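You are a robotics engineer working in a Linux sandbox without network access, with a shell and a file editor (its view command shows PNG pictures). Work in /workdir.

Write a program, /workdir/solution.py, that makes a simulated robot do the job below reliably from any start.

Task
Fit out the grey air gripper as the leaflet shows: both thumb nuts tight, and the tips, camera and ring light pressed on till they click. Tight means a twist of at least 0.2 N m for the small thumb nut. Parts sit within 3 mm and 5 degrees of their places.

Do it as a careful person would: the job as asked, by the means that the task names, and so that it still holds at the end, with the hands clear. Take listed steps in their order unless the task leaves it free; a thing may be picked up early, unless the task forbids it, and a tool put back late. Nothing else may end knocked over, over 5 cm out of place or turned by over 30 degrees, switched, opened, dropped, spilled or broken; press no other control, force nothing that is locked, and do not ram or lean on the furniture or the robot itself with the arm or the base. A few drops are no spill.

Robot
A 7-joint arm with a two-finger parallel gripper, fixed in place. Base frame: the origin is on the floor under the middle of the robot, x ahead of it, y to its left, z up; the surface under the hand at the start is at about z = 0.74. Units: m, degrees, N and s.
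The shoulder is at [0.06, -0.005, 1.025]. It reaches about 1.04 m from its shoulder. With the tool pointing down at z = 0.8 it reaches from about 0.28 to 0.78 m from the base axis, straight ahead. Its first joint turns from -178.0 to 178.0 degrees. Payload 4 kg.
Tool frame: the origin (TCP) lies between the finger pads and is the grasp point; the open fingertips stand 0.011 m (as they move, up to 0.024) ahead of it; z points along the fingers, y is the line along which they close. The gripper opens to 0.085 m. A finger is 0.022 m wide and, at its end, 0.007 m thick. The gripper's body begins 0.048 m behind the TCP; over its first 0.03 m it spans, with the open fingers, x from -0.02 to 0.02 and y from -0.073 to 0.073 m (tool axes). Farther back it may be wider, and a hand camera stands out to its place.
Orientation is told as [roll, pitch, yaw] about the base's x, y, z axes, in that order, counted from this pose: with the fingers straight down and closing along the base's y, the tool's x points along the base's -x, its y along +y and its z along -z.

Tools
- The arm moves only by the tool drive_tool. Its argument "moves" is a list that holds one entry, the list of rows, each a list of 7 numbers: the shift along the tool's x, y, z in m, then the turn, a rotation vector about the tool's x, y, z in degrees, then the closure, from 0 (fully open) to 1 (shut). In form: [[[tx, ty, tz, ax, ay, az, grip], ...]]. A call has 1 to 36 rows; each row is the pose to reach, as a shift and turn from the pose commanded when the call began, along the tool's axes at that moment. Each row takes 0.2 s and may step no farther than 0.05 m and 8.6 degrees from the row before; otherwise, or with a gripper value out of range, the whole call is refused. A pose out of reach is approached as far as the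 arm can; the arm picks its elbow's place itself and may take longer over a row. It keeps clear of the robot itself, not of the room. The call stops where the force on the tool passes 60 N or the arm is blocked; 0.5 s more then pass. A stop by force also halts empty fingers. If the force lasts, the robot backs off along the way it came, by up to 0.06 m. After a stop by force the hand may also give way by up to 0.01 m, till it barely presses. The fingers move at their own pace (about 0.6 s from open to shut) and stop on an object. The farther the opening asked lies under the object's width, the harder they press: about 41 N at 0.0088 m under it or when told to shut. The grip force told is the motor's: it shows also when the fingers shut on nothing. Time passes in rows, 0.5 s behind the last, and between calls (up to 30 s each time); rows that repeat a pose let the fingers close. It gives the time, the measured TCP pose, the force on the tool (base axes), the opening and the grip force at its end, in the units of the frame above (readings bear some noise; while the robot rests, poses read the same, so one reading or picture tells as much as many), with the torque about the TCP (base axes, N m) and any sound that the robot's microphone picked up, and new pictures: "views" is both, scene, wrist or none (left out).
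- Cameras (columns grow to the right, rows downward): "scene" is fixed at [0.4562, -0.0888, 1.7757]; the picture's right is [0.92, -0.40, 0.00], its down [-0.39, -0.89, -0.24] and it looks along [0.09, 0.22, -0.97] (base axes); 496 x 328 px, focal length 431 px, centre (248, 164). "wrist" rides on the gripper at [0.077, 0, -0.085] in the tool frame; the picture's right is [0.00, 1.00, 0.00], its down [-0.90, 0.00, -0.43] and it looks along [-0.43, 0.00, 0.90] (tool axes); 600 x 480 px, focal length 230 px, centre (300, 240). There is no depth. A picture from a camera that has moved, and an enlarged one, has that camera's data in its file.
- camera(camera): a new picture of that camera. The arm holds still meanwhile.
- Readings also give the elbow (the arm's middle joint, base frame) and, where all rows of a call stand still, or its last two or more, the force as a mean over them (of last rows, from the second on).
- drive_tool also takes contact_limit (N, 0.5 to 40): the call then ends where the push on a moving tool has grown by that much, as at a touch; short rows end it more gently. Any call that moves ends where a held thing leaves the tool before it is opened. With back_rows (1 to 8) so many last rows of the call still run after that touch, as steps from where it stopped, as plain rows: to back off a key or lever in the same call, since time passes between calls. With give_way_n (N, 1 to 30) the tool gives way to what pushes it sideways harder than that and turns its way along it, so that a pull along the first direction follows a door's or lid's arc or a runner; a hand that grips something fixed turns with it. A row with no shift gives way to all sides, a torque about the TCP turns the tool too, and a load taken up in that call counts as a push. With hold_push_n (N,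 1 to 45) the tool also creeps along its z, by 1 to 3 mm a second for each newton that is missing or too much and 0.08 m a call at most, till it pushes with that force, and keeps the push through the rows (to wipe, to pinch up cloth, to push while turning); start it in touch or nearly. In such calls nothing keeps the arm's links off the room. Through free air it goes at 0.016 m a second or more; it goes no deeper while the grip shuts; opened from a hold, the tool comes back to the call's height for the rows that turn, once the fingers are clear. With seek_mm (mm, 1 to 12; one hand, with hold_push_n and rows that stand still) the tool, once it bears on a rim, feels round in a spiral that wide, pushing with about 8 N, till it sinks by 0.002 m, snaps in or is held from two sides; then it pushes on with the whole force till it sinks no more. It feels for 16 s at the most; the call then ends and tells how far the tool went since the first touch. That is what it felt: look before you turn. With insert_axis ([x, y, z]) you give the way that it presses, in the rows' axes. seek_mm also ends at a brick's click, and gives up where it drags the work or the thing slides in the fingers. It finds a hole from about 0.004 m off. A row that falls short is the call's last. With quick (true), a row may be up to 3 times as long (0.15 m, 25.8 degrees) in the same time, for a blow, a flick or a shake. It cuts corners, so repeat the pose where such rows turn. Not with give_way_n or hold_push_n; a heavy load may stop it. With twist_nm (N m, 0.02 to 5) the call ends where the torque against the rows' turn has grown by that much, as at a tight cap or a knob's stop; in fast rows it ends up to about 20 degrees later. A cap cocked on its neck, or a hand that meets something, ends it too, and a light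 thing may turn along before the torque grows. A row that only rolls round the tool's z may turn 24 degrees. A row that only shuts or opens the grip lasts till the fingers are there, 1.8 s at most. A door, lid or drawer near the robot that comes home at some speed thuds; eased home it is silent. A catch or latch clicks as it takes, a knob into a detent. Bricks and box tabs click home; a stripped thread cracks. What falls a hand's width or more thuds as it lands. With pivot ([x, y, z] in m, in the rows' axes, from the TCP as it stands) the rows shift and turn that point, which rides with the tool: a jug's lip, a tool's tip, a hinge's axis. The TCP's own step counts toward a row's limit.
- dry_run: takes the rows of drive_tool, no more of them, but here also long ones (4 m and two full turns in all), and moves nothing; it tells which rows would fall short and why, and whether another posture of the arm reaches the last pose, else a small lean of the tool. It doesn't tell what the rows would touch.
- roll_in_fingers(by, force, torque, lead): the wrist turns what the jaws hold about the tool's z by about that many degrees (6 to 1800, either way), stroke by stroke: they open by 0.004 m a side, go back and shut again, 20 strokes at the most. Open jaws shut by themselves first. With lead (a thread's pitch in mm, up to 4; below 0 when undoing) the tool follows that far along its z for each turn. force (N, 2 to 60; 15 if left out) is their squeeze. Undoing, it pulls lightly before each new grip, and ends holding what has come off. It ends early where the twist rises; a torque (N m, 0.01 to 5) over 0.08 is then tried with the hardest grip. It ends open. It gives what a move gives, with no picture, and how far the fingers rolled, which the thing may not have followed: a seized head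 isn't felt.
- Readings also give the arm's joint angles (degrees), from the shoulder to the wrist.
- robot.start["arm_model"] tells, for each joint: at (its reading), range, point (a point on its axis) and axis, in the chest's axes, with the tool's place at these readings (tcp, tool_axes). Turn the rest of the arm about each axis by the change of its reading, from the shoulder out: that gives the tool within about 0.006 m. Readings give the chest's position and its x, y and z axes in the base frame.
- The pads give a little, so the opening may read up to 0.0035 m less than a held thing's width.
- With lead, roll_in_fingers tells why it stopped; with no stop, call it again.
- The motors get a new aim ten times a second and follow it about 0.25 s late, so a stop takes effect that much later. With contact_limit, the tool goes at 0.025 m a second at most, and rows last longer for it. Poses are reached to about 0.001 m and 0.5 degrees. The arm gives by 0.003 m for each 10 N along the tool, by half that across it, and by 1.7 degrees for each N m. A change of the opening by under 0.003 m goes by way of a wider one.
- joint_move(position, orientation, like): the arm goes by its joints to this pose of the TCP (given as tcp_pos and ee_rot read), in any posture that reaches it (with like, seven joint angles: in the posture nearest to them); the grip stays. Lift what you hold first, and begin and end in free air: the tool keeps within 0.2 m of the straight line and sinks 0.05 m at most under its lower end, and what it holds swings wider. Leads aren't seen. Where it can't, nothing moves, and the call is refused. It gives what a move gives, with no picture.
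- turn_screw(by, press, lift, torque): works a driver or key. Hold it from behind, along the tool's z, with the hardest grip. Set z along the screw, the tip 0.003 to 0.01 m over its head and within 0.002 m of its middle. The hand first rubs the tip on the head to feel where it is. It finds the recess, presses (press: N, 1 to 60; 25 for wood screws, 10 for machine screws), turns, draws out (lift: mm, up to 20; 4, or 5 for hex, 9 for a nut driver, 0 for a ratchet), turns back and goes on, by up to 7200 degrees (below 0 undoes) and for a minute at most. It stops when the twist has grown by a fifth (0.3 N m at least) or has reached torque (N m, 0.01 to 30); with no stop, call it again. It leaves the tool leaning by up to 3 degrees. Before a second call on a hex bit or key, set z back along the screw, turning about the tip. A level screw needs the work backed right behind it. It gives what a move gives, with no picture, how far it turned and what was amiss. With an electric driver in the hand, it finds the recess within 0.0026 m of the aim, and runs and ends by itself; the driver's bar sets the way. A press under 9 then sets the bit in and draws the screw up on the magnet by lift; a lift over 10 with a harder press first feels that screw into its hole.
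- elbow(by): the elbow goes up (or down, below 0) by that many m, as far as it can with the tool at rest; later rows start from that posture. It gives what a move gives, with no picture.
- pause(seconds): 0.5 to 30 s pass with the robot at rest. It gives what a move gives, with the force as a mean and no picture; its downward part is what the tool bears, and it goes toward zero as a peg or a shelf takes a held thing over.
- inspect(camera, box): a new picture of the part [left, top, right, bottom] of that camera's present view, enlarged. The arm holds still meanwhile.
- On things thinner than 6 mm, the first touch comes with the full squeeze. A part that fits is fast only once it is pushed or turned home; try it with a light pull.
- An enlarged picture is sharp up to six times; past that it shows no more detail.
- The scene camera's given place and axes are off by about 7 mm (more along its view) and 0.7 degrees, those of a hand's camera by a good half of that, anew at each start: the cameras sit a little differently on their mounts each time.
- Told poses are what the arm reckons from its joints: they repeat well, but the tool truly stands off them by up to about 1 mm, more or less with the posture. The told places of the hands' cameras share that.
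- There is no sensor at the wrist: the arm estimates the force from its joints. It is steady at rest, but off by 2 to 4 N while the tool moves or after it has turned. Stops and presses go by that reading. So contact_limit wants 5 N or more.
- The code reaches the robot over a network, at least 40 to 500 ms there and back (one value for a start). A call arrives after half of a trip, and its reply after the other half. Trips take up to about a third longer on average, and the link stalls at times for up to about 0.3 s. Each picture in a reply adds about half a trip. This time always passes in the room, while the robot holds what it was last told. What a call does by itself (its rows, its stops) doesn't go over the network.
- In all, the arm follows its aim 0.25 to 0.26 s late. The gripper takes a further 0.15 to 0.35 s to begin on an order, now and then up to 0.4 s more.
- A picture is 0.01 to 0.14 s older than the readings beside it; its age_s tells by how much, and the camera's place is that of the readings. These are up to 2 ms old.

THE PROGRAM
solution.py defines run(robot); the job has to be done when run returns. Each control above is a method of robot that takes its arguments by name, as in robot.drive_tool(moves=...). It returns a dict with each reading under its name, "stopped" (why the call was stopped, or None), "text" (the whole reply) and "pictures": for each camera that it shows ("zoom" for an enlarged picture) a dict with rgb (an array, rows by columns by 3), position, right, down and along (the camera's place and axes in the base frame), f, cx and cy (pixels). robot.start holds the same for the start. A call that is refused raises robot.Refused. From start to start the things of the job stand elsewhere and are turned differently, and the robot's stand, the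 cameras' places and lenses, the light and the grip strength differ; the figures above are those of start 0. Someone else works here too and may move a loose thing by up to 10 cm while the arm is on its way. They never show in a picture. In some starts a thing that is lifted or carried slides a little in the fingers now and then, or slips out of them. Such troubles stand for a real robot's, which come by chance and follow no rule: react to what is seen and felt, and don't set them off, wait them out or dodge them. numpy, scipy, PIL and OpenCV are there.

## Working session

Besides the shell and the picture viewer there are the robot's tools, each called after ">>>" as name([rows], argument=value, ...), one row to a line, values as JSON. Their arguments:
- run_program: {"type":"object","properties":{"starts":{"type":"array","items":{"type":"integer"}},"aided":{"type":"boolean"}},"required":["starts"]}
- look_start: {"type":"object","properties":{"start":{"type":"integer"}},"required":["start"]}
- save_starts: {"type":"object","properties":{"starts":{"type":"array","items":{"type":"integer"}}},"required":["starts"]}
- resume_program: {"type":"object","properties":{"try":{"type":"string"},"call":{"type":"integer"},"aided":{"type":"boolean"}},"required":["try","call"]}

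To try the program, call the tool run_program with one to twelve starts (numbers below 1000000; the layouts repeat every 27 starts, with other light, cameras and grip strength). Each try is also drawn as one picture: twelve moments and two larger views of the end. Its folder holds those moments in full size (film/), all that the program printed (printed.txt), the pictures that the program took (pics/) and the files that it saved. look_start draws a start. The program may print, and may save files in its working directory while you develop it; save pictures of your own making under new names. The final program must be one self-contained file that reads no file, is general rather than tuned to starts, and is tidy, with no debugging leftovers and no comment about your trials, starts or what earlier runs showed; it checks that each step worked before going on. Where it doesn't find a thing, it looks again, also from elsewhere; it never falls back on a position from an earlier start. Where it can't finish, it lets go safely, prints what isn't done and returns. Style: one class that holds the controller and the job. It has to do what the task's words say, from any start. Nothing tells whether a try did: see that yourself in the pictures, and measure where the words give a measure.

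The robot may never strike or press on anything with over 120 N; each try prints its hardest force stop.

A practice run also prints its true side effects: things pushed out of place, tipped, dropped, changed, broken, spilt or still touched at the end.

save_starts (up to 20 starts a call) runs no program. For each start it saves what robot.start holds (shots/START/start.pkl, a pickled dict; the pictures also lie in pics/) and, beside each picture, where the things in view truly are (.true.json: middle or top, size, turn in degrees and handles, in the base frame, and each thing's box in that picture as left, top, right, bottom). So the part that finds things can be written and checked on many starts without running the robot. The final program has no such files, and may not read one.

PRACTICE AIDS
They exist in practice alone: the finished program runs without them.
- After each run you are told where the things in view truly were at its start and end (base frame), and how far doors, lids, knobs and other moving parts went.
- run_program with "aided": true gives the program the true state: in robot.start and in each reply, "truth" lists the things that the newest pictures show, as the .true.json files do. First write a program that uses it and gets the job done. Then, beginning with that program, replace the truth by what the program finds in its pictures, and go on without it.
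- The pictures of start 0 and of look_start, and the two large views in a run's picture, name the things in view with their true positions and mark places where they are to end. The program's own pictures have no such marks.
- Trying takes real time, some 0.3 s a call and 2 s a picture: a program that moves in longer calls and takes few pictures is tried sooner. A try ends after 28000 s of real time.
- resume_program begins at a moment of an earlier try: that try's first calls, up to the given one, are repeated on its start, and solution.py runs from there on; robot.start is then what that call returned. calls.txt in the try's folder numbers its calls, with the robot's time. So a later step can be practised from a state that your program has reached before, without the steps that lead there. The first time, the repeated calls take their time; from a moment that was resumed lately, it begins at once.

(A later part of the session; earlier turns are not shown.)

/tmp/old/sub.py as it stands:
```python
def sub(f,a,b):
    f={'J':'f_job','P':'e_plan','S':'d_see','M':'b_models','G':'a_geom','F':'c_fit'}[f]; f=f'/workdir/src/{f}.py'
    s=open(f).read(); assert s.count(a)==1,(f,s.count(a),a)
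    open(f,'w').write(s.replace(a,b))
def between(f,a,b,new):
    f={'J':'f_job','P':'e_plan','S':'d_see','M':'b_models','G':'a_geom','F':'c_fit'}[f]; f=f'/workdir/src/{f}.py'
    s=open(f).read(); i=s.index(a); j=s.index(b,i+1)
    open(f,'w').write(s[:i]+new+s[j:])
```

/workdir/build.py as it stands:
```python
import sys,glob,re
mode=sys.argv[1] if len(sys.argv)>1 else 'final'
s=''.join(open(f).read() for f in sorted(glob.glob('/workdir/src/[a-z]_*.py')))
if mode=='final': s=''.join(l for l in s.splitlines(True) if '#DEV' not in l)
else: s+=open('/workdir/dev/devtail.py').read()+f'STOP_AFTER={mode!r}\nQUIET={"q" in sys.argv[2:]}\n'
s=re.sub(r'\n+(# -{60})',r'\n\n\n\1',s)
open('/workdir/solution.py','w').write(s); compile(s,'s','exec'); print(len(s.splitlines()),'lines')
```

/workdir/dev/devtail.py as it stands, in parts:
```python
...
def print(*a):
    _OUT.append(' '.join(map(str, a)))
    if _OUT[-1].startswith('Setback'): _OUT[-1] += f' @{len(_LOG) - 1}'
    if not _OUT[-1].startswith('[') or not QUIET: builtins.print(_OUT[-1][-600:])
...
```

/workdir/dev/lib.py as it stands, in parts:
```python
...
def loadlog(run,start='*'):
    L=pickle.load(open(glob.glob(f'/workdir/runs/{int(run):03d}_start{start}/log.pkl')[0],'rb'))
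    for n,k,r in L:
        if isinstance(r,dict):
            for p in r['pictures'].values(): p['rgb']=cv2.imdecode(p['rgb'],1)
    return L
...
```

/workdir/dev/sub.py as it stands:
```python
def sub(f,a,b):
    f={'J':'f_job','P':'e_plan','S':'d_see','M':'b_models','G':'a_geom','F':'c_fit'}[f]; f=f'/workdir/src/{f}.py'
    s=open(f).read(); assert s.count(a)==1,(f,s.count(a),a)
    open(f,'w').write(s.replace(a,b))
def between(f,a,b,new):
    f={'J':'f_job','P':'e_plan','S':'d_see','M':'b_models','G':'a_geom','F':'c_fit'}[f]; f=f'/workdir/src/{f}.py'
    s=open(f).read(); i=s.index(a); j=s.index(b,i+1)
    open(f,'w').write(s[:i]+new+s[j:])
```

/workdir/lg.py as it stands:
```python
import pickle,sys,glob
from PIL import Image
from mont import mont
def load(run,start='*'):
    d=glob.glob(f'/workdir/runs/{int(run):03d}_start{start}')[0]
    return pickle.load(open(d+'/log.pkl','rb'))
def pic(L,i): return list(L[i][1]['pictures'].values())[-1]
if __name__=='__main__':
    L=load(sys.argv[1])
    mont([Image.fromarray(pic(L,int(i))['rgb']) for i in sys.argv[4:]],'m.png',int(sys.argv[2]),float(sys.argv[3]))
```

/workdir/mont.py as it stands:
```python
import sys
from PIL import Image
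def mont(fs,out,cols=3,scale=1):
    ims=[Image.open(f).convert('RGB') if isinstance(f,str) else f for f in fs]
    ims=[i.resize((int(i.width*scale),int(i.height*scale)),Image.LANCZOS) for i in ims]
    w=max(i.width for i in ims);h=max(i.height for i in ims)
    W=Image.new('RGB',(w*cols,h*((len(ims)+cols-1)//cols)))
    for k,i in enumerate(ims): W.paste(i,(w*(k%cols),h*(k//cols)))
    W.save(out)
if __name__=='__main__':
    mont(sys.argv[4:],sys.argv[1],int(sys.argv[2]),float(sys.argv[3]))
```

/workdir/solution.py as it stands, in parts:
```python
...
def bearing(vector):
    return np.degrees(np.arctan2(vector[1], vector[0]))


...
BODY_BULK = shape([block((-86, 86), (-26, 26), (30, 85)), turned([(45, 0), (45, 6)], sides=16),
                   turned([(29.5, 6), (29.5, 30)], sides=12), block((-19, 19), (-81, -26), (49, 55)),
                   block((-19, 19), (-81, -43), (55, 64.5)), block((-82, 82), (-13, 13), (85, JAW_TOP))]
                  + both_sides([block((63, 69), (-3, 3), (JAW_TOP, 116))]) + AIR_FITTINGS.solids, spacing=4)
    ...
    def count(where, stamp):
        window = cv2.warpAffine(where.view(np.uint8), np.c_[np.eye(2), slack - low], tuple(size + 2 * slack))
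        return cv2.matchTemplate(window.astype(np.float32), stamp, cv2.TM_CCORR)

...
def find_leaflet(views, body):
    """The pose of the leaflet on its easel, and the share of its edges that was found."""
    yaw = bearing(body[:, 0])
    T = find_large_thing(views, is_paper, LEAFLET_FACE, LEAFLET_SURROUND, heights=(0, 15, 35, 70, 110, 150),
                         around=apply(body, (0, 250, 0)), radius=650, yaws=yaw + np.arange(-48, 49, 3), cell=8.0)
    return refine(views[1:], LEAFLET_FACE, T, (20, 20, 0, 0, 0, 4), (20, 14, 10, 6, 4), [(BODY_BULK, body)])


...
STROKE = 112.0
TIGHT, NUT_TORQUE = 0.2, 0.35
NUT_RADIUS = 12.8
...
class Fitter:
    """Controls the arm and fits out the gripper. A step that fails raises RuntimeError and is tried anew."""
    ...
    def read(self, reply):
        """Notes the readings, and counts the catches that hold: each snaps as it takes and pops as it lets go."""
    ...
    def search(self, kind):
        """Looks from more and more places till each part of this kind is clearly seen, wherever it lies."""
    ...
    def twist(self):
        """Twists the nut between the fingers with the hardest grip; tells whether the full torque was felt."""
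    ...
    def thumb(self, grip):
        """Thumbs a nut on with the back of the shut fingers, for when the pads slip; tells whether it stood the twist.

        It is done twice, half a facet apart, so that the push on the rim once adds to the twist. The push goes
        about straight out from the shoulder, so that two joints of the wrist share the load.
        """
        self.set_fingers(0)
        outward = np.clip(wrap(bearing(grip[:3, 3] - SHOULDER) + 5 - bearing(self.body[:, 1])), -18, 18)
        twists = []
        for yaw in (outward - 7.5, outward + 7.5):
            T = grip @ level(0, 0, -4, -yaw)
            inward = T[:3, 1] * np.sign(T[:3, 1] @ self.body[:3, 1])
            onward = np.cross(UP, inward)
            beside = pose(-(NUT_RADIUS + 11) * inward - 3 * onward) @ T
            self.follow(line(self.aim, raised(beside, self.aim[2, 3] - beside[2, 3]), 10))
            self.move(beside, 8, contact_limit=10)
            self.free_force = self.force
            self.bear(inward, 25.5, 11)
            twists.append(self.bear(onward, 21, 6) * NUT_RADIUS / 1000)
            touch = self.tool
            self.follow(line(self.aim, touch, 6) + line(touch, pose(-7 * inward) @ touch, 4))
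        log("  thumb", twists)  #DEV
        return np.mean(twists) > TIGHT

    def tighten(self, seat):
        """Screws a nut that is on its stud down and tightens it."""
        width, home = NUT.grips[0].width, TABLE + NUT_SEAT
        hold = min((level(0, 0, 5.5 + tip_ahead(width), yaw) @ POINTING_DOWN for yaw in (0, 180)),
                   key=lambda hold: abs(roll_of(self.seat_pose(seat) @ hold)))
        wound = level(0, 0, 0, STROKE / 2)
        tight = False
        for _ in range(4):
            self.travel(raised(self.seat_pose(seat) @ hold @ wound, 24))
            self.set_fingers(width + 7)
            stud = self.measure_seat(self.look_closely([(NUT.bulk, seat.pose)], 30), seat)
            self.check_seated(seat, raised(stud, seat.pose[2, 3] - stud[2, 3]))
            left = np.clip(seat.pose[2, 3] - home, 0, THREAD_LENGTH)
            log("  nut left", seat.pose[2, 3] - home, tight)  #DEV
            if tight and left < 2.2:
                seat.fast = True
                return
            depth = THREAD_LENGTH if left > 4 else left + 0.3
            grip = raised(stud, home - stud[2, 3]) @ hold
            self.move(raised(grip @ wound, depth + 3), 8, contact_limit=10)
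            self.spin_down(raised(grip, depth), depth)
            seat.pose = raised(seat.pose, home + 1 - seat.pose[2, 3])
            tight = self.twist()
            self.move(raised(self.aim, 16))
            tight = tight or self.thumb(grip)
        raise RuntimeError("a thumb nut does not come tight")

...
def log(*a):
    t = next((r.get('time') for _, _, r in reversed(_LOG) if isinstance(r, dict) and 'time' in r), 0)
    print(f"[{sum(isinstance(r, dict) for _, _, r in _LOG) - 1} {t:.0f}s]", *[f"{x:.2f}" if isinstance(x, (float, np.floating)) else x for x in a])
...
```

```bash
cd /workdir/dev; export OMP_NUM_THREADS=1 OPENBLAS_NUM_THREADS=1; cat t5.py; python t5.py 46 247 198 212 tip | cut -c1-250; python t5.py 46 249 176 190 tip | cut -c1-250;  python t5.py 46 250 155 169 tip | cut -c1-250; python t5.py 46 256 55 69 nut | cut -c1-250
```

```text
from lib import *
run,st,a,b=map(int,sys.argv[1:5]); name=sys.argv[5]
L=loadlog(run,st)
for i in range(a,min(b,len(L))):
    n,k,r=L[i]
    if isinstance(r,str): print(i,n,r); continue
    print(i,n,np.array(r.get('tcp_pos',[0]))*1000,r.get('ee_rot'),r.get('grip_width'),r.get('gripper_force'),r.get('force'),r.get('heard'),[(np.array(t['centre'])*1000,t['tilt'],t.get('turn')) for t in r.get('truth',[]) if name in t['name']] if r['pictures'] else '')
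198 camera [0] None None None None None [(array([443.,  66., 753.]), 0, None)]
199 inspect [0] None None None None None [(array([443.,  66., 753.]), 0, None)]
200 drive_tool [443.1  66.  771.7] [-0.2, -0.1, -150.1] 0.0248 0.1 [-1.2, -0.5, 1.4] None 
201 drive_tool [443.2  66.  769.7] [0.2, 0.3, -150.6] 0.0248 0.0 [1.2, 0.2, 0.1] None 
202 drive_tool [443.2  66.  769.8] [0.2, 0.3, -150.6] 0.0 23.3 [1.2, 0.6, 0.1] None 
203 drive_tool [443.2  66.  769.8] [0.2, 0.3, -150.6] 0.0248 0.0 [1.4, 0.5, 0.3] None 
204 drive_tool [442.8  66.7 772.3] [-0.2, -0.1, -150.1] 0.0248 0.1 [0.6, -0.7, -0.7] None 
205 drive_tool [442.8  66.7 772.4] [-0.2, -0.1, -150.1] 0.0248 0.0 [0.6, -0.9, -0.7] None 
206 drive_tool [442.8  66.6 772.4] [-0.2, -0.1, -150.1] 0.0307 0.0 [0.4, -0.9, -0.8] None 
207 drive_tool [441.8  67.1 990.1] [-0.2, 0.0, -150.1] 0.0307 0.1 [1.3, 1.0, -2.2] None 
208 drive_tool [ 438.8   65.7 1020.3] [0.2, -0.1, -150.1] 0.0307 0.0 [1.7, 1.5, -1.0] None 
209 drive_tool [ 438.7   65.2 1020.1] [0.2, -0.2, -150.1] 0.0853 0.1 [1.3, 2.2, -1.4] None 
210 camera [0] None None None None None [(array([380.,  57., 753.]), 0, None)]
211 drive_tool [ 438.7   65.2 1020.2] [0.2, -0.2, -150.1] 0.0248 0.2 [1.6, 1.5, -1.6] None 
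176 inspect [0] None None None None None [(array([737., 310., 753.]), 0, None)]
177 drive_tool [731.6 312.2 847.8] [0.1, 15.0, 165.1] 0.0252 0.0 [0.9, -1.7, 1.2] None 
178 drive_tool [732.  312.  771.2] [0.1, 15.0, 165.1] 0.0252 0.0 [0.6, 0.3, -0.7] None 
179 drive_tool [732.5 312.9 769.4] [-0.1, 14.8, 164.7] 0.0252 0.0 [-0.3, -0.5, -1.0] None 
180 drive_tool [733.1 311.8 769.5] [-0.1, 14.8, 164.7] 0.0 30.2 [-0.6, -0.8, -1.1] None 
181 drive_tool [733.1 311.8 769.5] [-0.1, 14.8, 164.7] 0.0249 0.0 [-0.9, -0.3, -1.0] None 
182 drive_tool [733.1 311.9 771.8] [-0.1, 14.8, 164.7] 0.0249 0.0 [-0.2, 0.4, -0.7] None 
183 drive_tool [733.  311.8 771.5] [-0.1, 14.8, 164.7] 0.0249 0.2 [-0.3, 0.3, -0.7] None 
184 drive_tool [733.  311.8 771.6] [-0.1, 14.8, 165.2] 0.0309 0.1 [0.3, 0.0, -0.2] None 
185 drive_tool [731.9 311.3 989.9] [-0.1, 14.8, 165.2] 0.0309 0.1 [-1.4, -0.6, -0.7] None 
186 drive_tool [ 649.2  275.3 1019.5] [-0.2, 0.3, 172.6] 0.0309 0.2 [-0.6, -0.3, -1.3] None 
187 drive_tool [ 648.9  275.4 1020.2] [0.0, 0.2, 172.6] 0.0852 0.0 [-0.4, -0.3, -1.4] None 
188 camera [0] None None None None None [(array([734., 368., 753.]), 0, None), (array([600.,  78., 904.]), 0, None)]
189 drive_tool [ 649.   275.4 1020.2] [0.0, 0.2, 172.6] 0.0252 0.1 [-0.3, -0.1, -0.9] None 
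155 inspect [0] None None None None None [(array([445., -48., 753.]), 0, None), (array([650., -22., 903.]), 1, None)]
156 drive_tool [445.  -48.6 845.5] [-0.1, 0.1, -163.9] 0.0252 0.1 [0.3, 1.3, 0.0] None 
157 drive_tool [445.4 -47.9 772.8] [-0.1, 0.1, -164.0] 0.0252 0.0 [1.0, 0.1, 0.1] None 
158 drive_tool [445.6 -48.2 769.6] [0.2, -0.3, -163.5] 0.0252 0.1 [0.2, 0.0, -0.5] None 
159 drive_tool [445.6 -48.2 769.7] [0.3, -0.3, -163.5] 0.0 26.7 [0.0, 0.0, -0.5] None 
160 drive_tool [445.6 -48.2 769.7] [0.3, -0.3, -163.5] 0.0248 0.1 [0.3, 0.2, -0.4] None 
161 drive_tool [446.3 -47.3 772.4] [-0.1, 0.1, -164.0] 0.0248 0.0 [0.0, 0.0, 0.1] None 
162 drive_tool [446.4 -47.5 772.6] [-0.1, 0.1, -163.9] 0.0248 0.1 [0.3, -0.3, -0.1] None 
163 drive_tool [446.3 -47.5 772.5] [-0.1, 0.1, -163.9] 0.0308 0.0 [-0.1, 0.0, -0.2] None 
164 drive_tool [445.9 -47.8 990.8] [-0.1, 0.2, -163.9] 0.0308 0.1 [0.2, -0.8, 0.7] None 
165 drive_tool [ 441.9  -49.  1018.9] [-0.1, 0.1, -163.9] 0.0308 0.1 [0.2, 0.3, 0.6] None 
166 drive_tool [ 442.   -48.9 1018.8] [-0.1, 0.1, -163.9] 0.0853 0.1 [0.3, 0.0, 0.5] None 
167 camera [0] None None None None None [(array([375., -57., 753.]), 0, None), (array([650., -22., 903.]), 1, None)]
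168 drive_tool [ 442.   -48.9 1018.8] [-0.1, 0.1, -163.9] 0.0248 0.0 [0.2, -0.4, -0.2] None 
55 inspect [0] None None None None None [(array([620., 338., 747.]), 0, None), (array([ 664., -300.,  747.]), 0, None)]
56 drive_tool [619.1 338.4 845.4] [0.1, -0.1, 104.7] 0.0356 0.1 [-0.7, -0.6, -1.2] None 
57 drive_tool [621.2 338.7 771.2] [0.1, -0.1, 105.2] 0.0356 0.1 [0.2, 2.2, 1.1] None 
58 drive_tool [620.4 337.6 767.5] [0.0, 0.0, 104.7] 0.0356 0.1 [-0.3, 0.2, -0.2] None 
59 drive_tool [620.4 337.7 767.6] [0.0, -0.1, 104.7] 0.0 32.4 [-0.2, 0.0, -0.3] None 
60 drive_tool [620.4 337.7 767.6] [0.0, -0.1, 104.7] 0.0359 0.1 [-0.2, -0.3, -0.4] None 
61 drive_tool [620.5 337.8 770.7] [0.0, -0.1, 104.7] 0.0359 0.0 [0.5, -1.1, 0.1] None 
62 drive_tool [620.4 337.7 770.4] [0.0, 0.0, 104.7] 0.0359 0.1 [0.4, -1.1, 0.4] None 
63 drive_tool [620.4 337.7 770.5] [0.0, -0.1, 105.2] 0.0421 0.1 [0.1, -1.1, 0.1] None 
64 drive_tool [619.5 337.3 990.4] [-0.2, 0.0, 105.1] 0.0421 0.0 [0.7, -1.1, -0.2] None 
65 drive_tool [ 614.8  339.4 1019.8] [-0.2, 0.0, 105.1] 0.0421 0.0 [0.3, -0.3, -1.3] None 
66 drive_tool [ 614.8  339.4 1019.5] [-0.1, 0.0, 105.1] 0.0853 0.1 [0.1, -0.3, -1.5] None 
67 camera [0] None None None None None [(array([713., 320., 747.]), 0, None), (array([ 664., -300.,  747.]), 0, None)]
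68 drive_tool [ 614.8  339.4 1019.5] [-0.1, 0.0, 105.1] 0.0356 0.1 [0.3, -0.2, -1.4] None 
```

```bash
cd /workdir; awk -F'[][ ]' '$2>=150 && $2<=192' runs/046_start252/out.txt | cut -c1-200; echo; awk -F'[][ ]' '$2>=196 && $2<=232' runs/046_start251/out.txt | cut -c1-200
```

```text
[150 420s]   strokes [651.1 116.3 874.7] [-5.7, -2.9, -0.1] 26.00 15.20
[151 434s]   strokes [650.9 116.2 874.1] [-3.8, -2.2, -1.3] 26.00 14.80
[152 448s]   strokes [651.2 116.3 872.2] [-3.6, -3.8, -0.7] 26.00 15.10
[153 461s]   strokes [652.1 117.2 872.5] [0.8, -0.6, -0.1] 25.20 13.40
[156 473s]   roll False ['fingers rolled: 50.0']
[161 480s]   bear [2.5 0.  0.1] [-3.2 -1.1  0.8] 0.00 0
[162 482s]   bear [4.3 0.4 0.3] [-7.8 -1.4  2.5] 0.00 0
[163 483s]   bear [4.8 0.4 0.4] [-16.5  -2.4   4.3] 0.00 0
[164 485s]   bear [5.3 0.4 0.2] [-24.   -4.7   5.7] 0.00 0
[165 486s]   bear [5.6 0.4 0.2] [-26.7  -5.3   6.7] 0.00 0
[166 487s]   bear [0.  0.2 0. ] [-25.3  -9.8   6.8] 0.00 0
[167 488s]   bear [0.  0.4 0.1] [-24.4 -14.8   6.9] 0.00 0
[168 490s]   bear [-0.1  0.6  0.3] [-22.2 -18.7   6.4] 0.00 0
[169 491s]   bear [-0.1  0.7  0.3] [-21.7 -20.8   6.1] 0.00 0
[170 492s]   bear [-0.2  0.9  0.3] [-20.8 -22.4   5.5] 0.00 0
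[171 493s]   bear [-0.2  1.   0.3] [-19.7 -23.8   5.4] 0.00 0
[172 494s]   bear [-0.2  1.1  0.3] [-19.6 -24.1   5.5] 0.00 0
[173 495s]   bear [-0.2  1.5  0.2] [-18.6 -25.2   5.5] 0.00 0
[177 502s]   bear [0.5 0.  0.8] [-10.   -3.9   2.9] 0.00 0
[178 504s]   bear [0.8 0.1 0.9] [-17.9  -6.7   5.1] 0.00 0
[179 505s]   bear [1.  0.1 0.9] [-23.6  -8.5   5.7] 0.00 0
[180 506s]   bear [1.  0.1 1. ] [-24.8  -9.8   6.4] 0.00 0
[181 507s]   bear [0.  0.2 0. ] [-22.9 -14.1   6.3] 0.00 0
[182 509s]   bear [4.6 3.4 2.6] [-13.  -13.2   8.8] 0.00 0
[183 510s]   bear [3.7 3.5 2.2] [-12.8 -18.3   8.7] 0.00 0
[184 512s]   bear [2.2 7.7 0.6] [ -9.7 -16.7   5.8] 0.00 0
[185 514s]   thumb [np.float64(0.28196026890278036), np.float64(0.1478771971103117)]
[188 519s]   seat [-0.31  0.39  0.11] 0.24 0.64
[189 519s]   seated [ 0.04  0.02 -0.48] 0.00 0.99
[189 519s]   nut left 0.52 True
[189 519s] pick rubber tip [539.51 -11.09 740.  ] cost 1.42 w 15 lean 0.00 roll 46.21 room 6.00 [0. 0. 3.] [0. 0. 3.] direct

[196 521s]   roll False ['fingers rolled: 50.0']
[201 528s]   bear [3.3 0.9 0.3] [ 0.1 -0.1  1.3] 0.00 0
[202 529s]   bear [3.9 1.2 0.2] [-8.5 -2.8  3.2] 0.00 0
[203 530s]   bear [4.7 1.3 0.2] [-17.3  -6.    6. ] 0.00 0
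[204 532s]   bear [5.2 1.4 0.2] [-23.9  -7.3   7.4] 0.00 0
[205 533s]   bear [5.3 1.2 0.4] [-26.6  -7.8   7.6] 0.00 0
[206 534s]   bear [0.  0.2 0. ] [-25.  -11.3   7. ] 0.00 0
[207 535s]   bear [-0.1  0.4  0. ] [-22.5 -15.1   6.8] 0.00 0
[208 537s]   bear [-0.2  1.1 -0.3] [-20.6 -19.7   5.8] 0.00 0
[209 538s]   bear [-0.2  1.5 -0.3] [-19.4 -20.5   5.7] 0.00 0
[210 539s]   bear [-0.2  1.6 -0.3] [-19.  -21.3   5.8] 0.00 0
[211 540s]   bear [-0.3  1.9 -0.3] [-18.6 -22.    5.7] 0.00 0
[212 541s]   bear [-0.8  3.2 -0.5] [-17.8 -22.4   5.2] 0.00 0
[213 542s]   bear [-1.2  4.8 -0.2] [-18.1 -23.1   5.9] 0.00 0
[214 543s]   bear [-1.4  6.5 -0.5] [-17.  -22.1   5.9] 0.00 0
[218 549s]   bear [ 3.4  2.  -0.1] [-0.3  0.8  0.6] 0.00 0
[219 550s]   bear [4.7 2.3 0.2] [-6.6 -2.7  2.1] 0.00 0
[220 552s]   bear [5.2 2.5 0.4] [-17.5  -8.    4.8] 0.00 0
[221 553s]   bear [5.1 2.5 0.7] [-22.1 -10.8   4.8] 0.00 0
[222 554s]   bear [5.1 2.6 0.8] [-25.2 -11.5   8. ] 0.00 0
[223 555s]   bear [1.2 0.5 0. ] [-21.3 -14.    6.2] 0.00 0
[224 556s]   bear [1.1 0.7 0. ] [-20.4 -19.5   6.7] 0.00 0
[225 557s]   bear [0.8 0.9 0.1] [-17.9 -21.5   6. ] 0.00 0
[226 559s]   bear [0.  1.2 0.3] [-17.4 -25.3   6.7] 0.00 0
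[227 560s]   bear [-0.9  2.7  0.1] [-16.4 -25.9   6.8] 0.00 0
[228 561s]   bear [-2.1  5.7 -0.5] [-15.4 -25.8   7.9] 0.00 0
[229 563s]   thumb [np.float64(0.24735703173382367), np.float64(0.2118995472385626)]
```

```bash
cd /workdir; grep -H "  thumb \[" runs/0[34]*_start*/out.txt | sed 's/np.float64//g; s/runs.//; s/.out.txt//' | python -c "
import sys,re
for l in sys.stdin:
    a,b=[float(x) for x in re.findall(r'0\.\d+',l.split('thumb')[1])][:2]
    if min(a,b)<0.225: print(l.split('thumb')[0],round(a,3),round(b,3))
"; grep -H "  thumb \[" runs/0[34]*_start*/out.txt | wc -l
```

```text
036_start58:[123 299s]    0.224 0.242
036_start64:[133 333s]    0.242 0.22
038_start23:[124 362s]    0.223 0.24
038_start25:[124 286s]    0.255 0.198
041_start200:[250 594s]    0.283 0.22
042_start215:[207 464s]    0.275 0.204
043_start227:[118 319s]    0.281 0.203
045_start234:[160 391s]    0.278 0.202
045_start243:[149 332s]    0.214 0.225
046_start251:[229 563s]    0.247 0.212
046_start252:[185 514s]    0.282 0.148
86
```

```bash
cd /workdir/dev; python - <<'E'
from sub import *
sub('J','TIGHT, NUT_TORQUE = 0.2, 0.35','TIGHT, TWIST_MARGIN, NUT_TORQUE = 0.2, 0.03, 0.35')
sub('J','return np.mean(twists) > TIGHT','return np.mean(twists) > TIGHT + TWIST_MARGIN')
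E
cd /workdir; grep -H "nut left [01]\..* False" runs/0[34]*_start*/out.txt | head; python build.py final; awk 'length>120' solution.py | head; sed -n 1,165p solution.py
python - <<'E'
import ast,collections,re
src=open('/workdir/solution.py').read(); t=ast.parse(src)
loads=collections.Counter()
for n in ast.walk(t):
    if isinstance(n,ast.Name) and isinstance(n.ctx,ast.Load): loads[n.id]+=1
    if isinstance(n,ast.Attribute) and isinstance(n.ctx,ast.Load): loads[n.attr]+=1
for n in ast.walk(t):
    if isinstance(n,(ast.FunctionDef,ast.ClassDef)) and not loads[n.name]: print('unused def',n.name)
    if isinstance(n,ast.Name) and isinstance(n.ctx,ast.Store) and not loads[n.id] and n.id!='_': print('unused name',n.id,n.lineno)
    if isinstance(n,ast.alias) and not loads[n.asname or n.name]: print('unused import',n.name)
    if isinstance(n,ast.Attribute) and isinstance(n.ctx,ast.Store) and not loads[n.attr]: print('unused attr',n.attr)
    if isinstance(n,ast.Call) and getattr(n.func,'id','')=='Record':
        for k in n.keywords:
            if k.arg and not loads[k.arg]: print('unused field',k.arg,n.lineno)
    if isinstance(n,ast.FunctionDef):
        used={m.id for m in ast.walk(n) if isinstance(m,ast.Name) and isinstance(m.ctx,ast.Load)}
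        for a in n.args.args:
            if a.arg not in used: print('unused arg',n.name,a.arg)
        for m in ast.walk(n):
            if isinstance(m,ast.Name) and isinstance(m.ctx,ast.Store) and m.id not in used and m.id!='_': print('unused local',n.name,m.id)
import builtins
defined={n.id for n in ast.walk(t) if isinstance(n,ast.Name) and isinstance(n.ctx,ast.Store)}|{n.name for n in ast.walk(t) if isinstance(n,(ast.FunctionDef,ast.ClassDef))}|{n.arg for n in ast.walk(t) if isinstance(n,ast.arg)}|{n.asname or n.name for n in ast.walk(t) if isinstance(n,ast.alias)}|set(dir(builtins))|{n.name for n in ast.walk(t) if isinstance(n,ast.ExceptHandler)}
print('undefined',{n.id for n in ast.walk(t) if isinstance(n,ast.Name)}-defined)
print([l for l in src.splitlines() if re.search(r'DEV|truth|open\(|pickle|\.dev\b|[^.]\blog\(',l)])
print([n.name for n in ast.walk(t) if isinstance(n,ast.ClassDef)])
E
grep -n "share = find_leaflet" -A2 solution.py
```

```text
1898 lines
"""Fits out the air gripper: fingers, thumb nuts, rubber tips, camera and ring light.

Lengths are in millimetres and angles in degrees; metres appear only in the robot's calls.
Poses are 4 x 4 matrices.
"""
import contextlib
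import functools
import heapq
import itertools
from operator import itemgetter
from types import SimpleNamespace as Record

import cv2
import numpy as np
from scipy.ndimage import map_coordinates
from scipy.optimize import differential_evolution
from scipy.spatial import ConvexHull
from scipy.spatial.transform import Rotation

first = itemgetter(0)


# ---------------------------------------------------------------------------- poses


def pose(place=(0, 0, 0), turn=(0, 0, 0)):
    """The pose with this origin, turned by a rotation vector."""
    T = np.eye(4)
    T[:3, :3] = cv2.Rodrigues(np.radians(np.asarray(turn, float)))[0]
    T[:3, 3] = place
    return T


def level(x, y, z, yaw=0.0):
    return pose((x, y, z), (0, 0, yaw))


def inverse(T):
    back = np.eye(4)
    back[:3, :3] = T[:3, :3].T
    back[:3, 3] = -T[:3, 3] @ T[:3, :3]
    return back


def apply(T, points):
    return np.asarray(points, float) @ T[:3, :3].T + T[:3, 3]


def raised(T, by):
    return pose((0, 0, by)) @ T


def turn_of(T):
    return Rotation.from_matrix(T[:3, :3]).as_rotvec(degrees=True)


def apart(A, B):
    return length(A[:3, 3] - B[:3, 3])


def turn_between(A, B):
    return np.degrees(np.arccos(np.clip(((A[:3, :3] * B[:3, :3]).sum() - 1) / 2, -1, 1)))


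def bearing(vector):
    return np.degrees(np.arctan2(vector[1], vector[0]))


def angle_between(a, b):
    return np.degrees(np.arctan2(np.linalg.norm(np.cross(a, b)), np.dot(a, b)))


def wrap(angle, period=360.0):
    return (angle + period / 2) % period - period / 2


def length(vector):
    return np.linalg.norm(vector, axis=-1)


# ---------------------------------------------------------------------------- shapes


def block(xs, ys, zs):
    """Corners of a box with these ranges."""
    return np.array(list(itertools.product(xs, ys, zs)), float)


def turned(profile, x=0.0, y=0.0, sides=40):
    """Corners of a turned piece with this profile of (radius, height)."""
    a = np.arange(sides) * 2 * np.pi / sides
    return np.vstack([np.c_[x + r * np.cos(a), y + r * np.sin(a), np.full(sides, z)] for r, z in profile])


def shape(solids, circles=(), spacing=1.5):
    """A thing made of convex solids and of flat circles (x, y, z, radius, facing up or down).

    It holds each solid's planes, and points along all edges with the two faces that meet there.
    """
    corners, planes, rows = [], [], []

    def add_edge(piece, a, b, face_a, face_b):
        base = sum(map(len, corners))
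        span = length(piece[a] - piece[b]) / spacing
        count = max(1, int(span))
        rows.extend((base + a, base + b, (k + 0.5) / count, span / count, *face_a, *face_b) for k in range(count))

    for piece in solids:
        hull = ConvexHull(piece)
        planes.append(np.unique(hull.equations.round(5), axis=0))
        for i, neighbours in enumerate(hull.neighbors):
            for k, j in enumerate(neighbours):
                if i < j and hull.equations[i, :3] @ hull.equations[j, :3] < 0.9999:
                    add_edge(piece, *np.delete(hull.simplices[i], k), hull.equations[i, :3], hull.equations[j, :3])
        corners.append(piece)
    for x, y, z, radius, up in circles:
        piece = turned([(radius, z)], x, y)
        for k in range(len(piece)):
            add_edge(piece, k, (k + 1) % len(piece), (0, 0, up), (0, 0, up))
        corners.append(piece)
    rows, corners = np.array(rows), np.vstack(corners)
    a, b = corners[rows[:, 0].astype(int)], corners[rows[:, 1].astype(int)]
    bend = (rows[:, 4:7] * rows[:, 7:]).sum(1)
    low, high = corners.min(0), corners.max(0)
    return Record(solids=list(solids), planes=planes, corners=corners, low=low, high=high, middle=(low + high) / 2,
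                  radius=length(corners - (low + high) / 2).max(), points=a + rows[:, 2:3] * (b - a),
                  tangents=(b - a) / length(b - a)[:, None], weights=np.sqrt(rows[:, 3]),
                  faces=(rows[:, 4:7], rows[:, 7:]), sharp=(bend < 0.8) | (bend > 0.9999))


def hidden(thing, eye, points, margin=-0.05):
    """Which points the thing, grown by the margin, hides from the eye; all in the thing's frame."""
    out = np.zeros(len(points), bool)
    for planes in thing.planes:
        start = points @ planes[:, :3].T + planes[:, 3] - margin
        rate = planes[:, :3] @ eye + planes[:, 3] - margin - start
        cross = -start / np.where(np.abs(rate) < 1e-9, 1e-9, rate)
        enter = np.where(rate <= -1e-9, cross, 0).max(1, initial=0)
        leave = np.where(rate > -1e-9, cross, 1).min(1, initial=1)
        out |= enter < leave
    return out


def behind(things, eye, points, margin=-0.05):
    """Which points any of these (shape, pose) hides from the eye."""
    out = np.zeros(len(points), bool)
    for thing, T in things:
        out |= hidden(thing, apply(inverse(T), eye), apply(inverse(T), points), margin)
    return out


def lowest(things, T=np.eye(4)):
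    """The height of the lowest corner of these (shape, pose), all moved by T."""
    return min(apply(T @ P, thing.corners)[:, 2].min() for thing, P in things)


def distance(thing, points):
    """How far the points, in the thing's frame, are at least outside it."""
    return np.min([(points @ planes[:, :3].T + planes[:, 3]).max(1) for planes in thing.planes], axis=0)


# ---------------------------------------------------------------------------- the robot

TABLE = 740.0
SHOULDER = np.array([60.0, 0.0, 1025.0])
unused arg is_orange blue
unused arg is_orange bright
unused arg is_green bright
unused def run
unused def __init__
unused local survey share
undefined set()
[]
['Fitter']
1334:                self.leaflet, share = find_leaflet(views, self.body)
1335-                return views[-1]
1336-        raise RuntimeError("the gripper's body was not found")
--
1354:        self.leaflet, share = find_leaflet(wide, self.body)
1355-        for view in wide:
1356-            self.note_parts(view)
```

```bash
cd /workdir/dev; python - <<'E'
from sub import *
sub('S','"""The pose of the leaflet on its easel, and the share of its edges that was found."""','"""The pose of the leaflet on its easel."""')
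sub('S','(20, 14, 10, 6, 4), [(BODY_BULK, body)])','(20, 14, 10, 6, 4), [(BODY_BULK, body)])[0]')
sub('J','''self.leaflet, share = find_leaflet(views, self.body)
                log("leaflet", self.leaflet[:2, 3], bearing(self.leaflet[:, 0]), share)''','''self.leaflet = find_leaflet(views, self.body)
                log("leaflet", self.leaflet[:2, 3], bearing(self.leaflet[:, 0]))''')
sub('J','''self.leaflet, share = find_leaflet(wide, self.body)
        log("leaflet", self.leaflet[:2, 3], bearing(self.leaflet[:, 0]), share)''','''self.leaflet = find_leaflet(wide, self.body)
        log("leaflet", self.leaflet[:2, 3], bearing(self.leaflet[:, 0]))''')
E
cd /workdir; python build.py full q; cat >> solution.py <<'E'

_thumb, _n = Fitter.thumb, itertools.count()
Fitter.thumb = lambda self, grip: _thumb(self, grip) and next(_n) % 2 == 1
E
```

```text
1974 lines
```

>>> run_program(starts=[247,251,252,257], aided=true)

```text
start 247: the program ran to its end; ended at 800 s after 391 calls; force stops 0; side effects: none; picture: runs/047_start247/film.png
truly, at the start (base frame, m): gripper finger middle [0.53, 0.374, 0.773], turned 120.0 degrees; gripper finger middle [0.501, 0.148, 0.773], turned 161.0 degrees; small thumb nut middle [0.703, 0.195, 0.747], turned -110.0 degrees; rubber tip middle [0.747, 0.415, 0.753], turned 81.0 degrees; small thumb nut middle [0.597, -0.199, 0.747], turned 10.0 degrees; rubber tip middle [0.443, 0.066, 0.753], turned 53.0 degrees; small camera middle [0.527, 0.039, 0.767], turned -155.0 degrees; ring light middle [0.67, 0.027, 0.746], turned 122.0 degrees
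truly, at the end (base frame, m): gripper finger middle [0.6, 0.053, 0.868], turned -90.0 degrees; gripper finger middle [0.6, 0.148, 0.868], turned 90.0 degrees; small thumb nut middle [0.6, 0.166, 0.85], turned -119.0 degrees; rubber tip middle [0.599, 0.122, 0.903], turned 78.0 degrees; small thumb nut middle [0.6, 0.034, 0.85], turned 16.0 degrees; rubber tip middle [0.6, 0.079, 0.903], turned 52.0 degrees; small camera middle [0.538, 0.1, 0.823], turned -180.0 degrees; ring light middle [0.538, 0.1, 0.842], turned 124.0 degrees; leaflet middle [0.853, 0.053, 0.873], turned -85.0 degrees
The air gripper is fitted out.

start 251: the program ran to its end; ended at 923 s after 427 calls; force stops 0; side effects: none; picture: runs/047_start251/film.png
truly, at the start (base frame, m): gripper finger middle [0.535, 0.184, 0.773], turned -44.0 degrees; gripper finger middle [0.765, 0.216, 0.773], turned -54.0 degrees; small thumb nut middle [0.663, 0.107, 0.747], turned 56.0 degrees; small thumb nut middle [0.639, 0.273, 0.747], turned -155.0 degrees; rubber tip middle [0.667, -0.006, 0.753], turned 81.0 degrees; small camera middle [0.543, 0.293, 0.767], turned 172.0 degrees; ring light middle [0.567, 0.101, 0.746], turned -134.0 degrees
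truly, at the end (base frame, m): gripper finger middle [0.7, 0.152, 0.868], turned -90.0 degrees; gripper finger middle [0.7, 0.248, 0.868], turned 90.0 degrees; small thumb nut middle [0.7, 0.134, 0.85], turned 31.0 degrees; rubber tip middle [0.7, 0.222, 0.903], turned 40.0 degrees; small thumb nut middle [0.7, 0.266, 0.85], turned 171.0 degrees; rubber tip middle [0.7, 0.178, 0.903], turned 46.0 degrees; small camera middle [0.638, 0.2, 0.823], turned -180.0 degrees; ring light middle [0.638, 0.2, 0.842], turned -134.0 degrees; leaflet middle [0.98, 0.06, 0.873], turned -102.0 degrees
The air gripper is fitted out.

start 252: the program ran to its end; ended at 830 s after 357 calls; force stops 0; side effects: none; picture: runs/047_start252/film.png
truly, at the start (base frame, m): gripper finger middle [0.612, 0.321, 0.773], turned 11.0 degrees; gripper finger middle [0.597, -0.222, 0.773], turned -61.0 degrees; small thumb nut middle [0.515, 0.037, 0.747], turned 45.0 degrees; rubber tip middle [0.63, 0.276, 0.753], turned 40.0 degrees; small thumb nut middle [0.513, 0.154, 0.747], turned -27.0 degrees; rubber tip middle [0.539, -0.011, 0.753], turned -171.0 degrees; small camera middle [0.58, 0.125, 0.767], turned -168.0 degrees; ring light middle [0.477, -0.292, 0.746], turned -16.0 degrees
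truly, at the end (base frame, m): gripper finger middle [0.65, 0.099, 0.868], turned 90.0 degrees; gripper finger middle [0.65, 0.003, 0.868], turned -90.0 degrees; small thumb nut middle [0.65, -0.016, 0.85], turned -9.0 degrees; rubber tip middle [0.65, 0.073, 0.903], turned -7.0 degrees; small thumb nut middle [0.65, 0.116, 0.85], turned -52.0 degrees; rubber tip middle [0.65, 0.029, 0.903], turned -171.0 degrees; small camera middle [0.588, 0.05, 0.823], turned 180.0 degrees; ring light middle [0.588, 0.05, 0.842], turned -17.0 degrees; leaflet middle [0.875, 0.084, 0.873], turned -74.0 degrees
The air gripper is fitted out.

start 257: the program ran to its end; ended at 806 s after 404 calls; force stops 0; side effects: none; picture: runs/047_start257/film.png
truly, at the start (base frame, m): gripper finger middle [0.464, 0.252, 0.773], turned 123.0 degrees; gripper finger middle [0.545, 0.188, 0.773], turned 159.0 degrees; small thumb nut middle [0.538, 0.128, 0.747], turned -18.0 degrees; rubber tip middle [0.523, 0.249, 0.753], turned 114.0 degrees; small thumb nut middle [0.696, 0.034, 0.747], turned -28.0 degrees; rubber tip middle [0.62, 0.035, 0.753], turned -95.0 degrees; small camera middle [0.636, 0.402, 0.767], turned -75.0 degrees; ring light middle [0.448, -0.109, 0.746], turned 161.0 degrees
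truly, at the end (base frame, m): gripper finger middle [0.65, 0.198, 0.868], turned 90.0 degrees; gripper finger middle [0.65, 0.103, 0.868], turned -90.0 degrees; small thumb nut middle [0.65, 0.084, 0.85], turned -14.0 degrees; rubber tip middle [0.65, 0.172, 0.903], turned 114.0 degrees; small thumb nut middle [0.65, 0.216, 0.85], turned -54.0 degrees; rubber tip middle [0.65, 0.129, 0.903], turned -93.0 degrees; small camera middle [0.588, 0.15, 0.823], turned -90.0 degrees; ring light middle [0.588, 0.15, 0.843], turned 159.0 degrees; leaflet middle [0.931, 0.11, 0.873], turned -90.0 degrees
Setback: the fingers missed the rubber tip @314
The air gripper is fitted out.
```

```bash
cd /workdir; grep -H "  thumb \[\|  roll " runs/047_start*/out.txt | sed 's/np.float64//g; s/runs.//; s/.out.txt//' | cut -c1-130; tail -32 runs/047_start257/out.txt | cut -c1-170; cd dev; python - <<'E'
from lib import *
L=loadlog(47,257)
print([(i,r['heard']) for i,(n,k,r) in enumerate(L) if isinstance(r,dict) and r.get('heard')])
print([t for t in L[-1][2]['truth'] if 'ring' in t['name'] or 'camera' in t['name']])
E
```

```text
047_start247:[110 280s]   roll False ['fingers rolled: 1.0', 'stopped: the twist at the wrist rose to the torque asked for']
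047_start247:[146 321s]   thumb [(0.2578347161525248), (0.26708195920002725)]
047_start247:[157 365s]   roll False ['fingers rolled: 50.0']
047_start247:[190 404s]   thumb [(0.27204156799075596), (0.26128811272205155)]
047_start247:[229 559s]   roll False ['fingers rolled: 17.0', 'stopped: the twist at the wrist rose to the torque asked for']
047_start247:[264 600s]   thumb [(0.2615017416200568), (0.2648966615266245)]
047_start247:[274 633s]   roll False ['fingers rolled: 50.0']
047_start247:[306 670s]   thumb [(0.26632302871739777), (0.2813614369292457)]
047_start251:[101 286s]   roll False ['fingers rolled: 50.0']
047_start251:[131 325s]   thumb [(0.2700199420541278), (0.2697171084844547)]
047_start251:[141 361s]   roll False ['fingers rolled: 50.0']
047_start251:[175 404s]   thumb [(0.23157501436184857), (0.2495714161575298)]
047_start251:[218 568s]   roll False ['fingers rolled: 50.0']
047_start251:[254 612s]   thumb [(0.2734287146968383), (0.24718349773828857)]
047_start251:[263 655s]   roll False ['fingers rolled: 50.0']
047_start251:[296 697s]   thumb [(0.26038704899567616), (0.19902767150370837)]
047_start251:[305 738s]   roll False ['fingers rolled: 50.0']
047_start251:[341 784s]   thumb [(0.23590809837485419), (0.2248074100255879)]
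047_start252:[84 264s]   roll False ['fingers rolled: 50.0']
047_start252:[119 313s]   thumb [(0.27586271338133933), (0.27984694349267636)]
047_start252:[128 347s]   roll False ['fingers rolled: 50.0']
047_start252:[162 394s]   thumb [(0.2797919174867088), (0.2616519733362665)]
047_start252:[199 549s]   roll False ['fingers rolled: 50.0']
047_start252:[231 594s]   thumb [(0.26771915636639115), (0.20394033311609072)]
047_start252:[240 636s]   roll False ['fingers rolled: 50.0']
047_start252:[272 680s]   thumb [(0.22621740631125253), (0.27231225128307407)]
047_start257:[86 241s]   roll True ['fingers rolled: 50.0']
047_start257:[121 280s]   thumb [(0.24662748710297894), (0.27013506306120677)]
047_start257:[130 311s]   roll True ['fingers rolled: 50.0']
047_start257:[163 347s]   thumb [(0.2721402025495552), (0.27240662341641775)]
047_start257:[225 523s]   roll True ['fingers rolled: 50.0']
047_start257:[255 557s]   thumb [(0.26160248211349774), (0.21021936359109045)]
047_start257:[264 596s]   roll True ['fingers rolled: 50.0']
047_start257:[299 635s]   thumb [(0.2609153617339065), (0.2911735613032464)]
[356 737s]   bear [-0.4 -0.1 -3.8] [-1.5  3.6  6.2] 14.80 2
[360 741s]   seated [-0.18  0.02  0.  ] 0.00 0.76
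[360 741s] pick camera [640.31 399.75 740.  ] cost 2.38 w 29 lean 15.00 roll -20.42 room 6.00 [0. 0. 3.] [0. 0. 3.] direct
[364 747s]   part [637.74 402.35 740.  ] [ 0.    0.   14.86] 0.91 (0.92, 0.84)
[364 747s]   rival [637.75 402.35 740.  ] [ 0.    0.   14.87] 0.92
[364 747s] pick camera [637.75 402.35 740.  ] cost 2.25 w 29 lean 15.00 roll -19.65 room 6.00 [0. 0. 3.] [0. 0. 3.] direct
[368 751s]   part [637.83 402.41 740.  ] [ 0.    0.   14.77] 0.95 (0.94, 0.86)
[372 758s]   grip 28.70 [-0.5   0.47  0.33] [-0.7, -1.2, 0.1]
[375 764s]   held [ 0.3  -0.28  0.04] [ 0.   -0.03 -0.  ] 0.93
[375 764s]   seat [-0.1  -0.08 -0.09] 0.01 0.94
[377 769s]   lower [ 0.46 -0.   -0.06] [-0.7, -1.3, -2.2] True 3
[381 772s]   seated [ 0.4  -0.13  0.  ] -0.12 1.00
[381 772s] pick ring light [ 450.85 -107.78  740.  ] cost 0.57 w 44 lean 0.00 roll 16.62 room 6.00 [0. 0. 3.] [0. 0. 3.] direct
[385 777s]   part [ 449.93 -109.37  740.  ] [ 0.    0.   -1.25] 0.97 (0.95, 0.76)
[389 785s]   grip 43.20 [ 0.47 -0.43 -0.34] [-2.7, 1.4, 0.3]
[392 791s]   held [ 0.92 -0.05  0.17] [ 0.   -0.12 -0.  ] 0.95
[392 791s]   seat [-0.27  0.13  0.  ] -0.69 0.84
[394 795s]   lower [0.74 0.   5.81] [3.9, -0.1, 2.4] True 3
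[395 796s]   bear [-0.1 -0.1 -0.4] [5.3 1.1 8.1] 43.20 3
[396 797s]   bear [-0.1 -0.1 -4. ] [6.7 0.2 7.1] 43.20 4
[400 801s]   seated [-0.46 -0.06  0.  ] 0.00 0.99
[402 803s] final body [-1.18  0.2   0.15] 0.74
[404 806s] final body [-0.02 -0.9  -0.69] 0.77
[404 806s] final finger [0.37 0.61 0.  ] 0.05 0.93
[404 806s] final finger [ 0.37 -0.33  0.  ] 0.16 0.91
[404 806s] final thumb nut [0.11 0.2  0.17] 0.00 0.92
[404 806s] final thumb nut [ 0.21 -0.   -0.06] 0.00 0.92
[404 806s] final rubber tip [0.63 0.79 0.13] 0.00 0.89
[404 806s] final rubber tip [ 0.59 -0.16 -0.05] 0.00 0.91
[404 806s] final camera [0.19 0.11 0.  ] 0.45 0.95
[404 806s] final ring light [0.11 0.16 0.99] 0.00 0.98
The air gripper is fitted out.
[(336, 'snap'), (356, 'snap'), (377, 'snap'), (396, 'snap')]
[{'name': 'small camera', 'centre': [0.588, 0.15, 0.823], 'size': [0.029, 0.029, 0.055], 'yaw': -90.0, 'tilt': 0, 'foot_top_z': [0.795, 0.85]}, {'name': 'ring light', 'centre': [0.588, 0.15, 0.843], 'size': [0.044, 0.044, 0.013], 'yaw': 159.0, 'tilt': 1, 'foot_top_z': [0.836, 0.85]}]
```

```bash
cd /workdir/dev; python - <<'E'
from sub import *
sub('J','TIGHT, TWIST_MARGIN, NUT_TORQUE = 0.2, 0.03, 0.35','TIGHT, NUT_TORQUE = 0.2, 0.35')
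sub('J','return np.mean(twists) > TIGHT + TWIST_MARGIN','return np.mean(twists)')
sub('J','for when the pads slip; tells whether it stood the twist.','for when the pads slip; gives the twist that it stood.')
sub('J','"""Screws a nut that is on its stud down and tightens it."""','"""Screws a nut that is on its stud down and tightens it. A twist that is barely enough is repeated."""')
sub('J','''        tight = False
        for _ in range(4):''','''        tight = False
        for margin in (0.03, 0.015, 0, 0):''')
sub('J','tight = tight or self.thumb(grip)','tight = tight or self.thumb(grip) > TIGHT + margin')
E
cd /workdir; python build.py final; rm -rf /tmp/src_048; cp -r src /tmp/src_048; awk 'length>120' solution.py; python -m py_compile solution.py && grep -n "DEV\|truth\|open(\|pickle" solution.py; grep -n "#" solution.py; tail -5 solution.py; md5sum solution.py
```

```text
1898 lines
23:# ---------------------------------------------------------------------------- poses
81:# ---------------------------------------------------------------------------- shapes
162:# ---------------------------------------------------------------------------- the robot
202:# ---------------------------------------------------------------------------- the things
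203:# The body's x runs along its jaws, and the camera's socket is on its -y side.
330:# ---------------------------------------------------------------------------- edge fitting
418:# ---------------------------------------------------------------------------- finding things in pictures
537:        # The last parameter slides it along the line of sight, since blur alters how large a thing looks.
740:# ---------------------------------------------------------------------------- planning
1140:# ---------------------------------------------------------------------------- the job
1180:    # ------------------------------------------------------------------ moving
1289:    # ------------------------------------------------------------------ looking
1543:    # ------------------------------------------------------------------ handling parts
1758:    # ------------------------------------------------------------------ tightening nuts
1831:    # ------------------------------------------------------------------ the whole job
        print("The air gripper is fitted out." if self.finished else "Not done: " + ", ".join(undone or ["last check"]))


def run(robot):
    Fitter(robot).work()
5e46a4e8b34799a749638bd1b32a80d7  solution.py
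```

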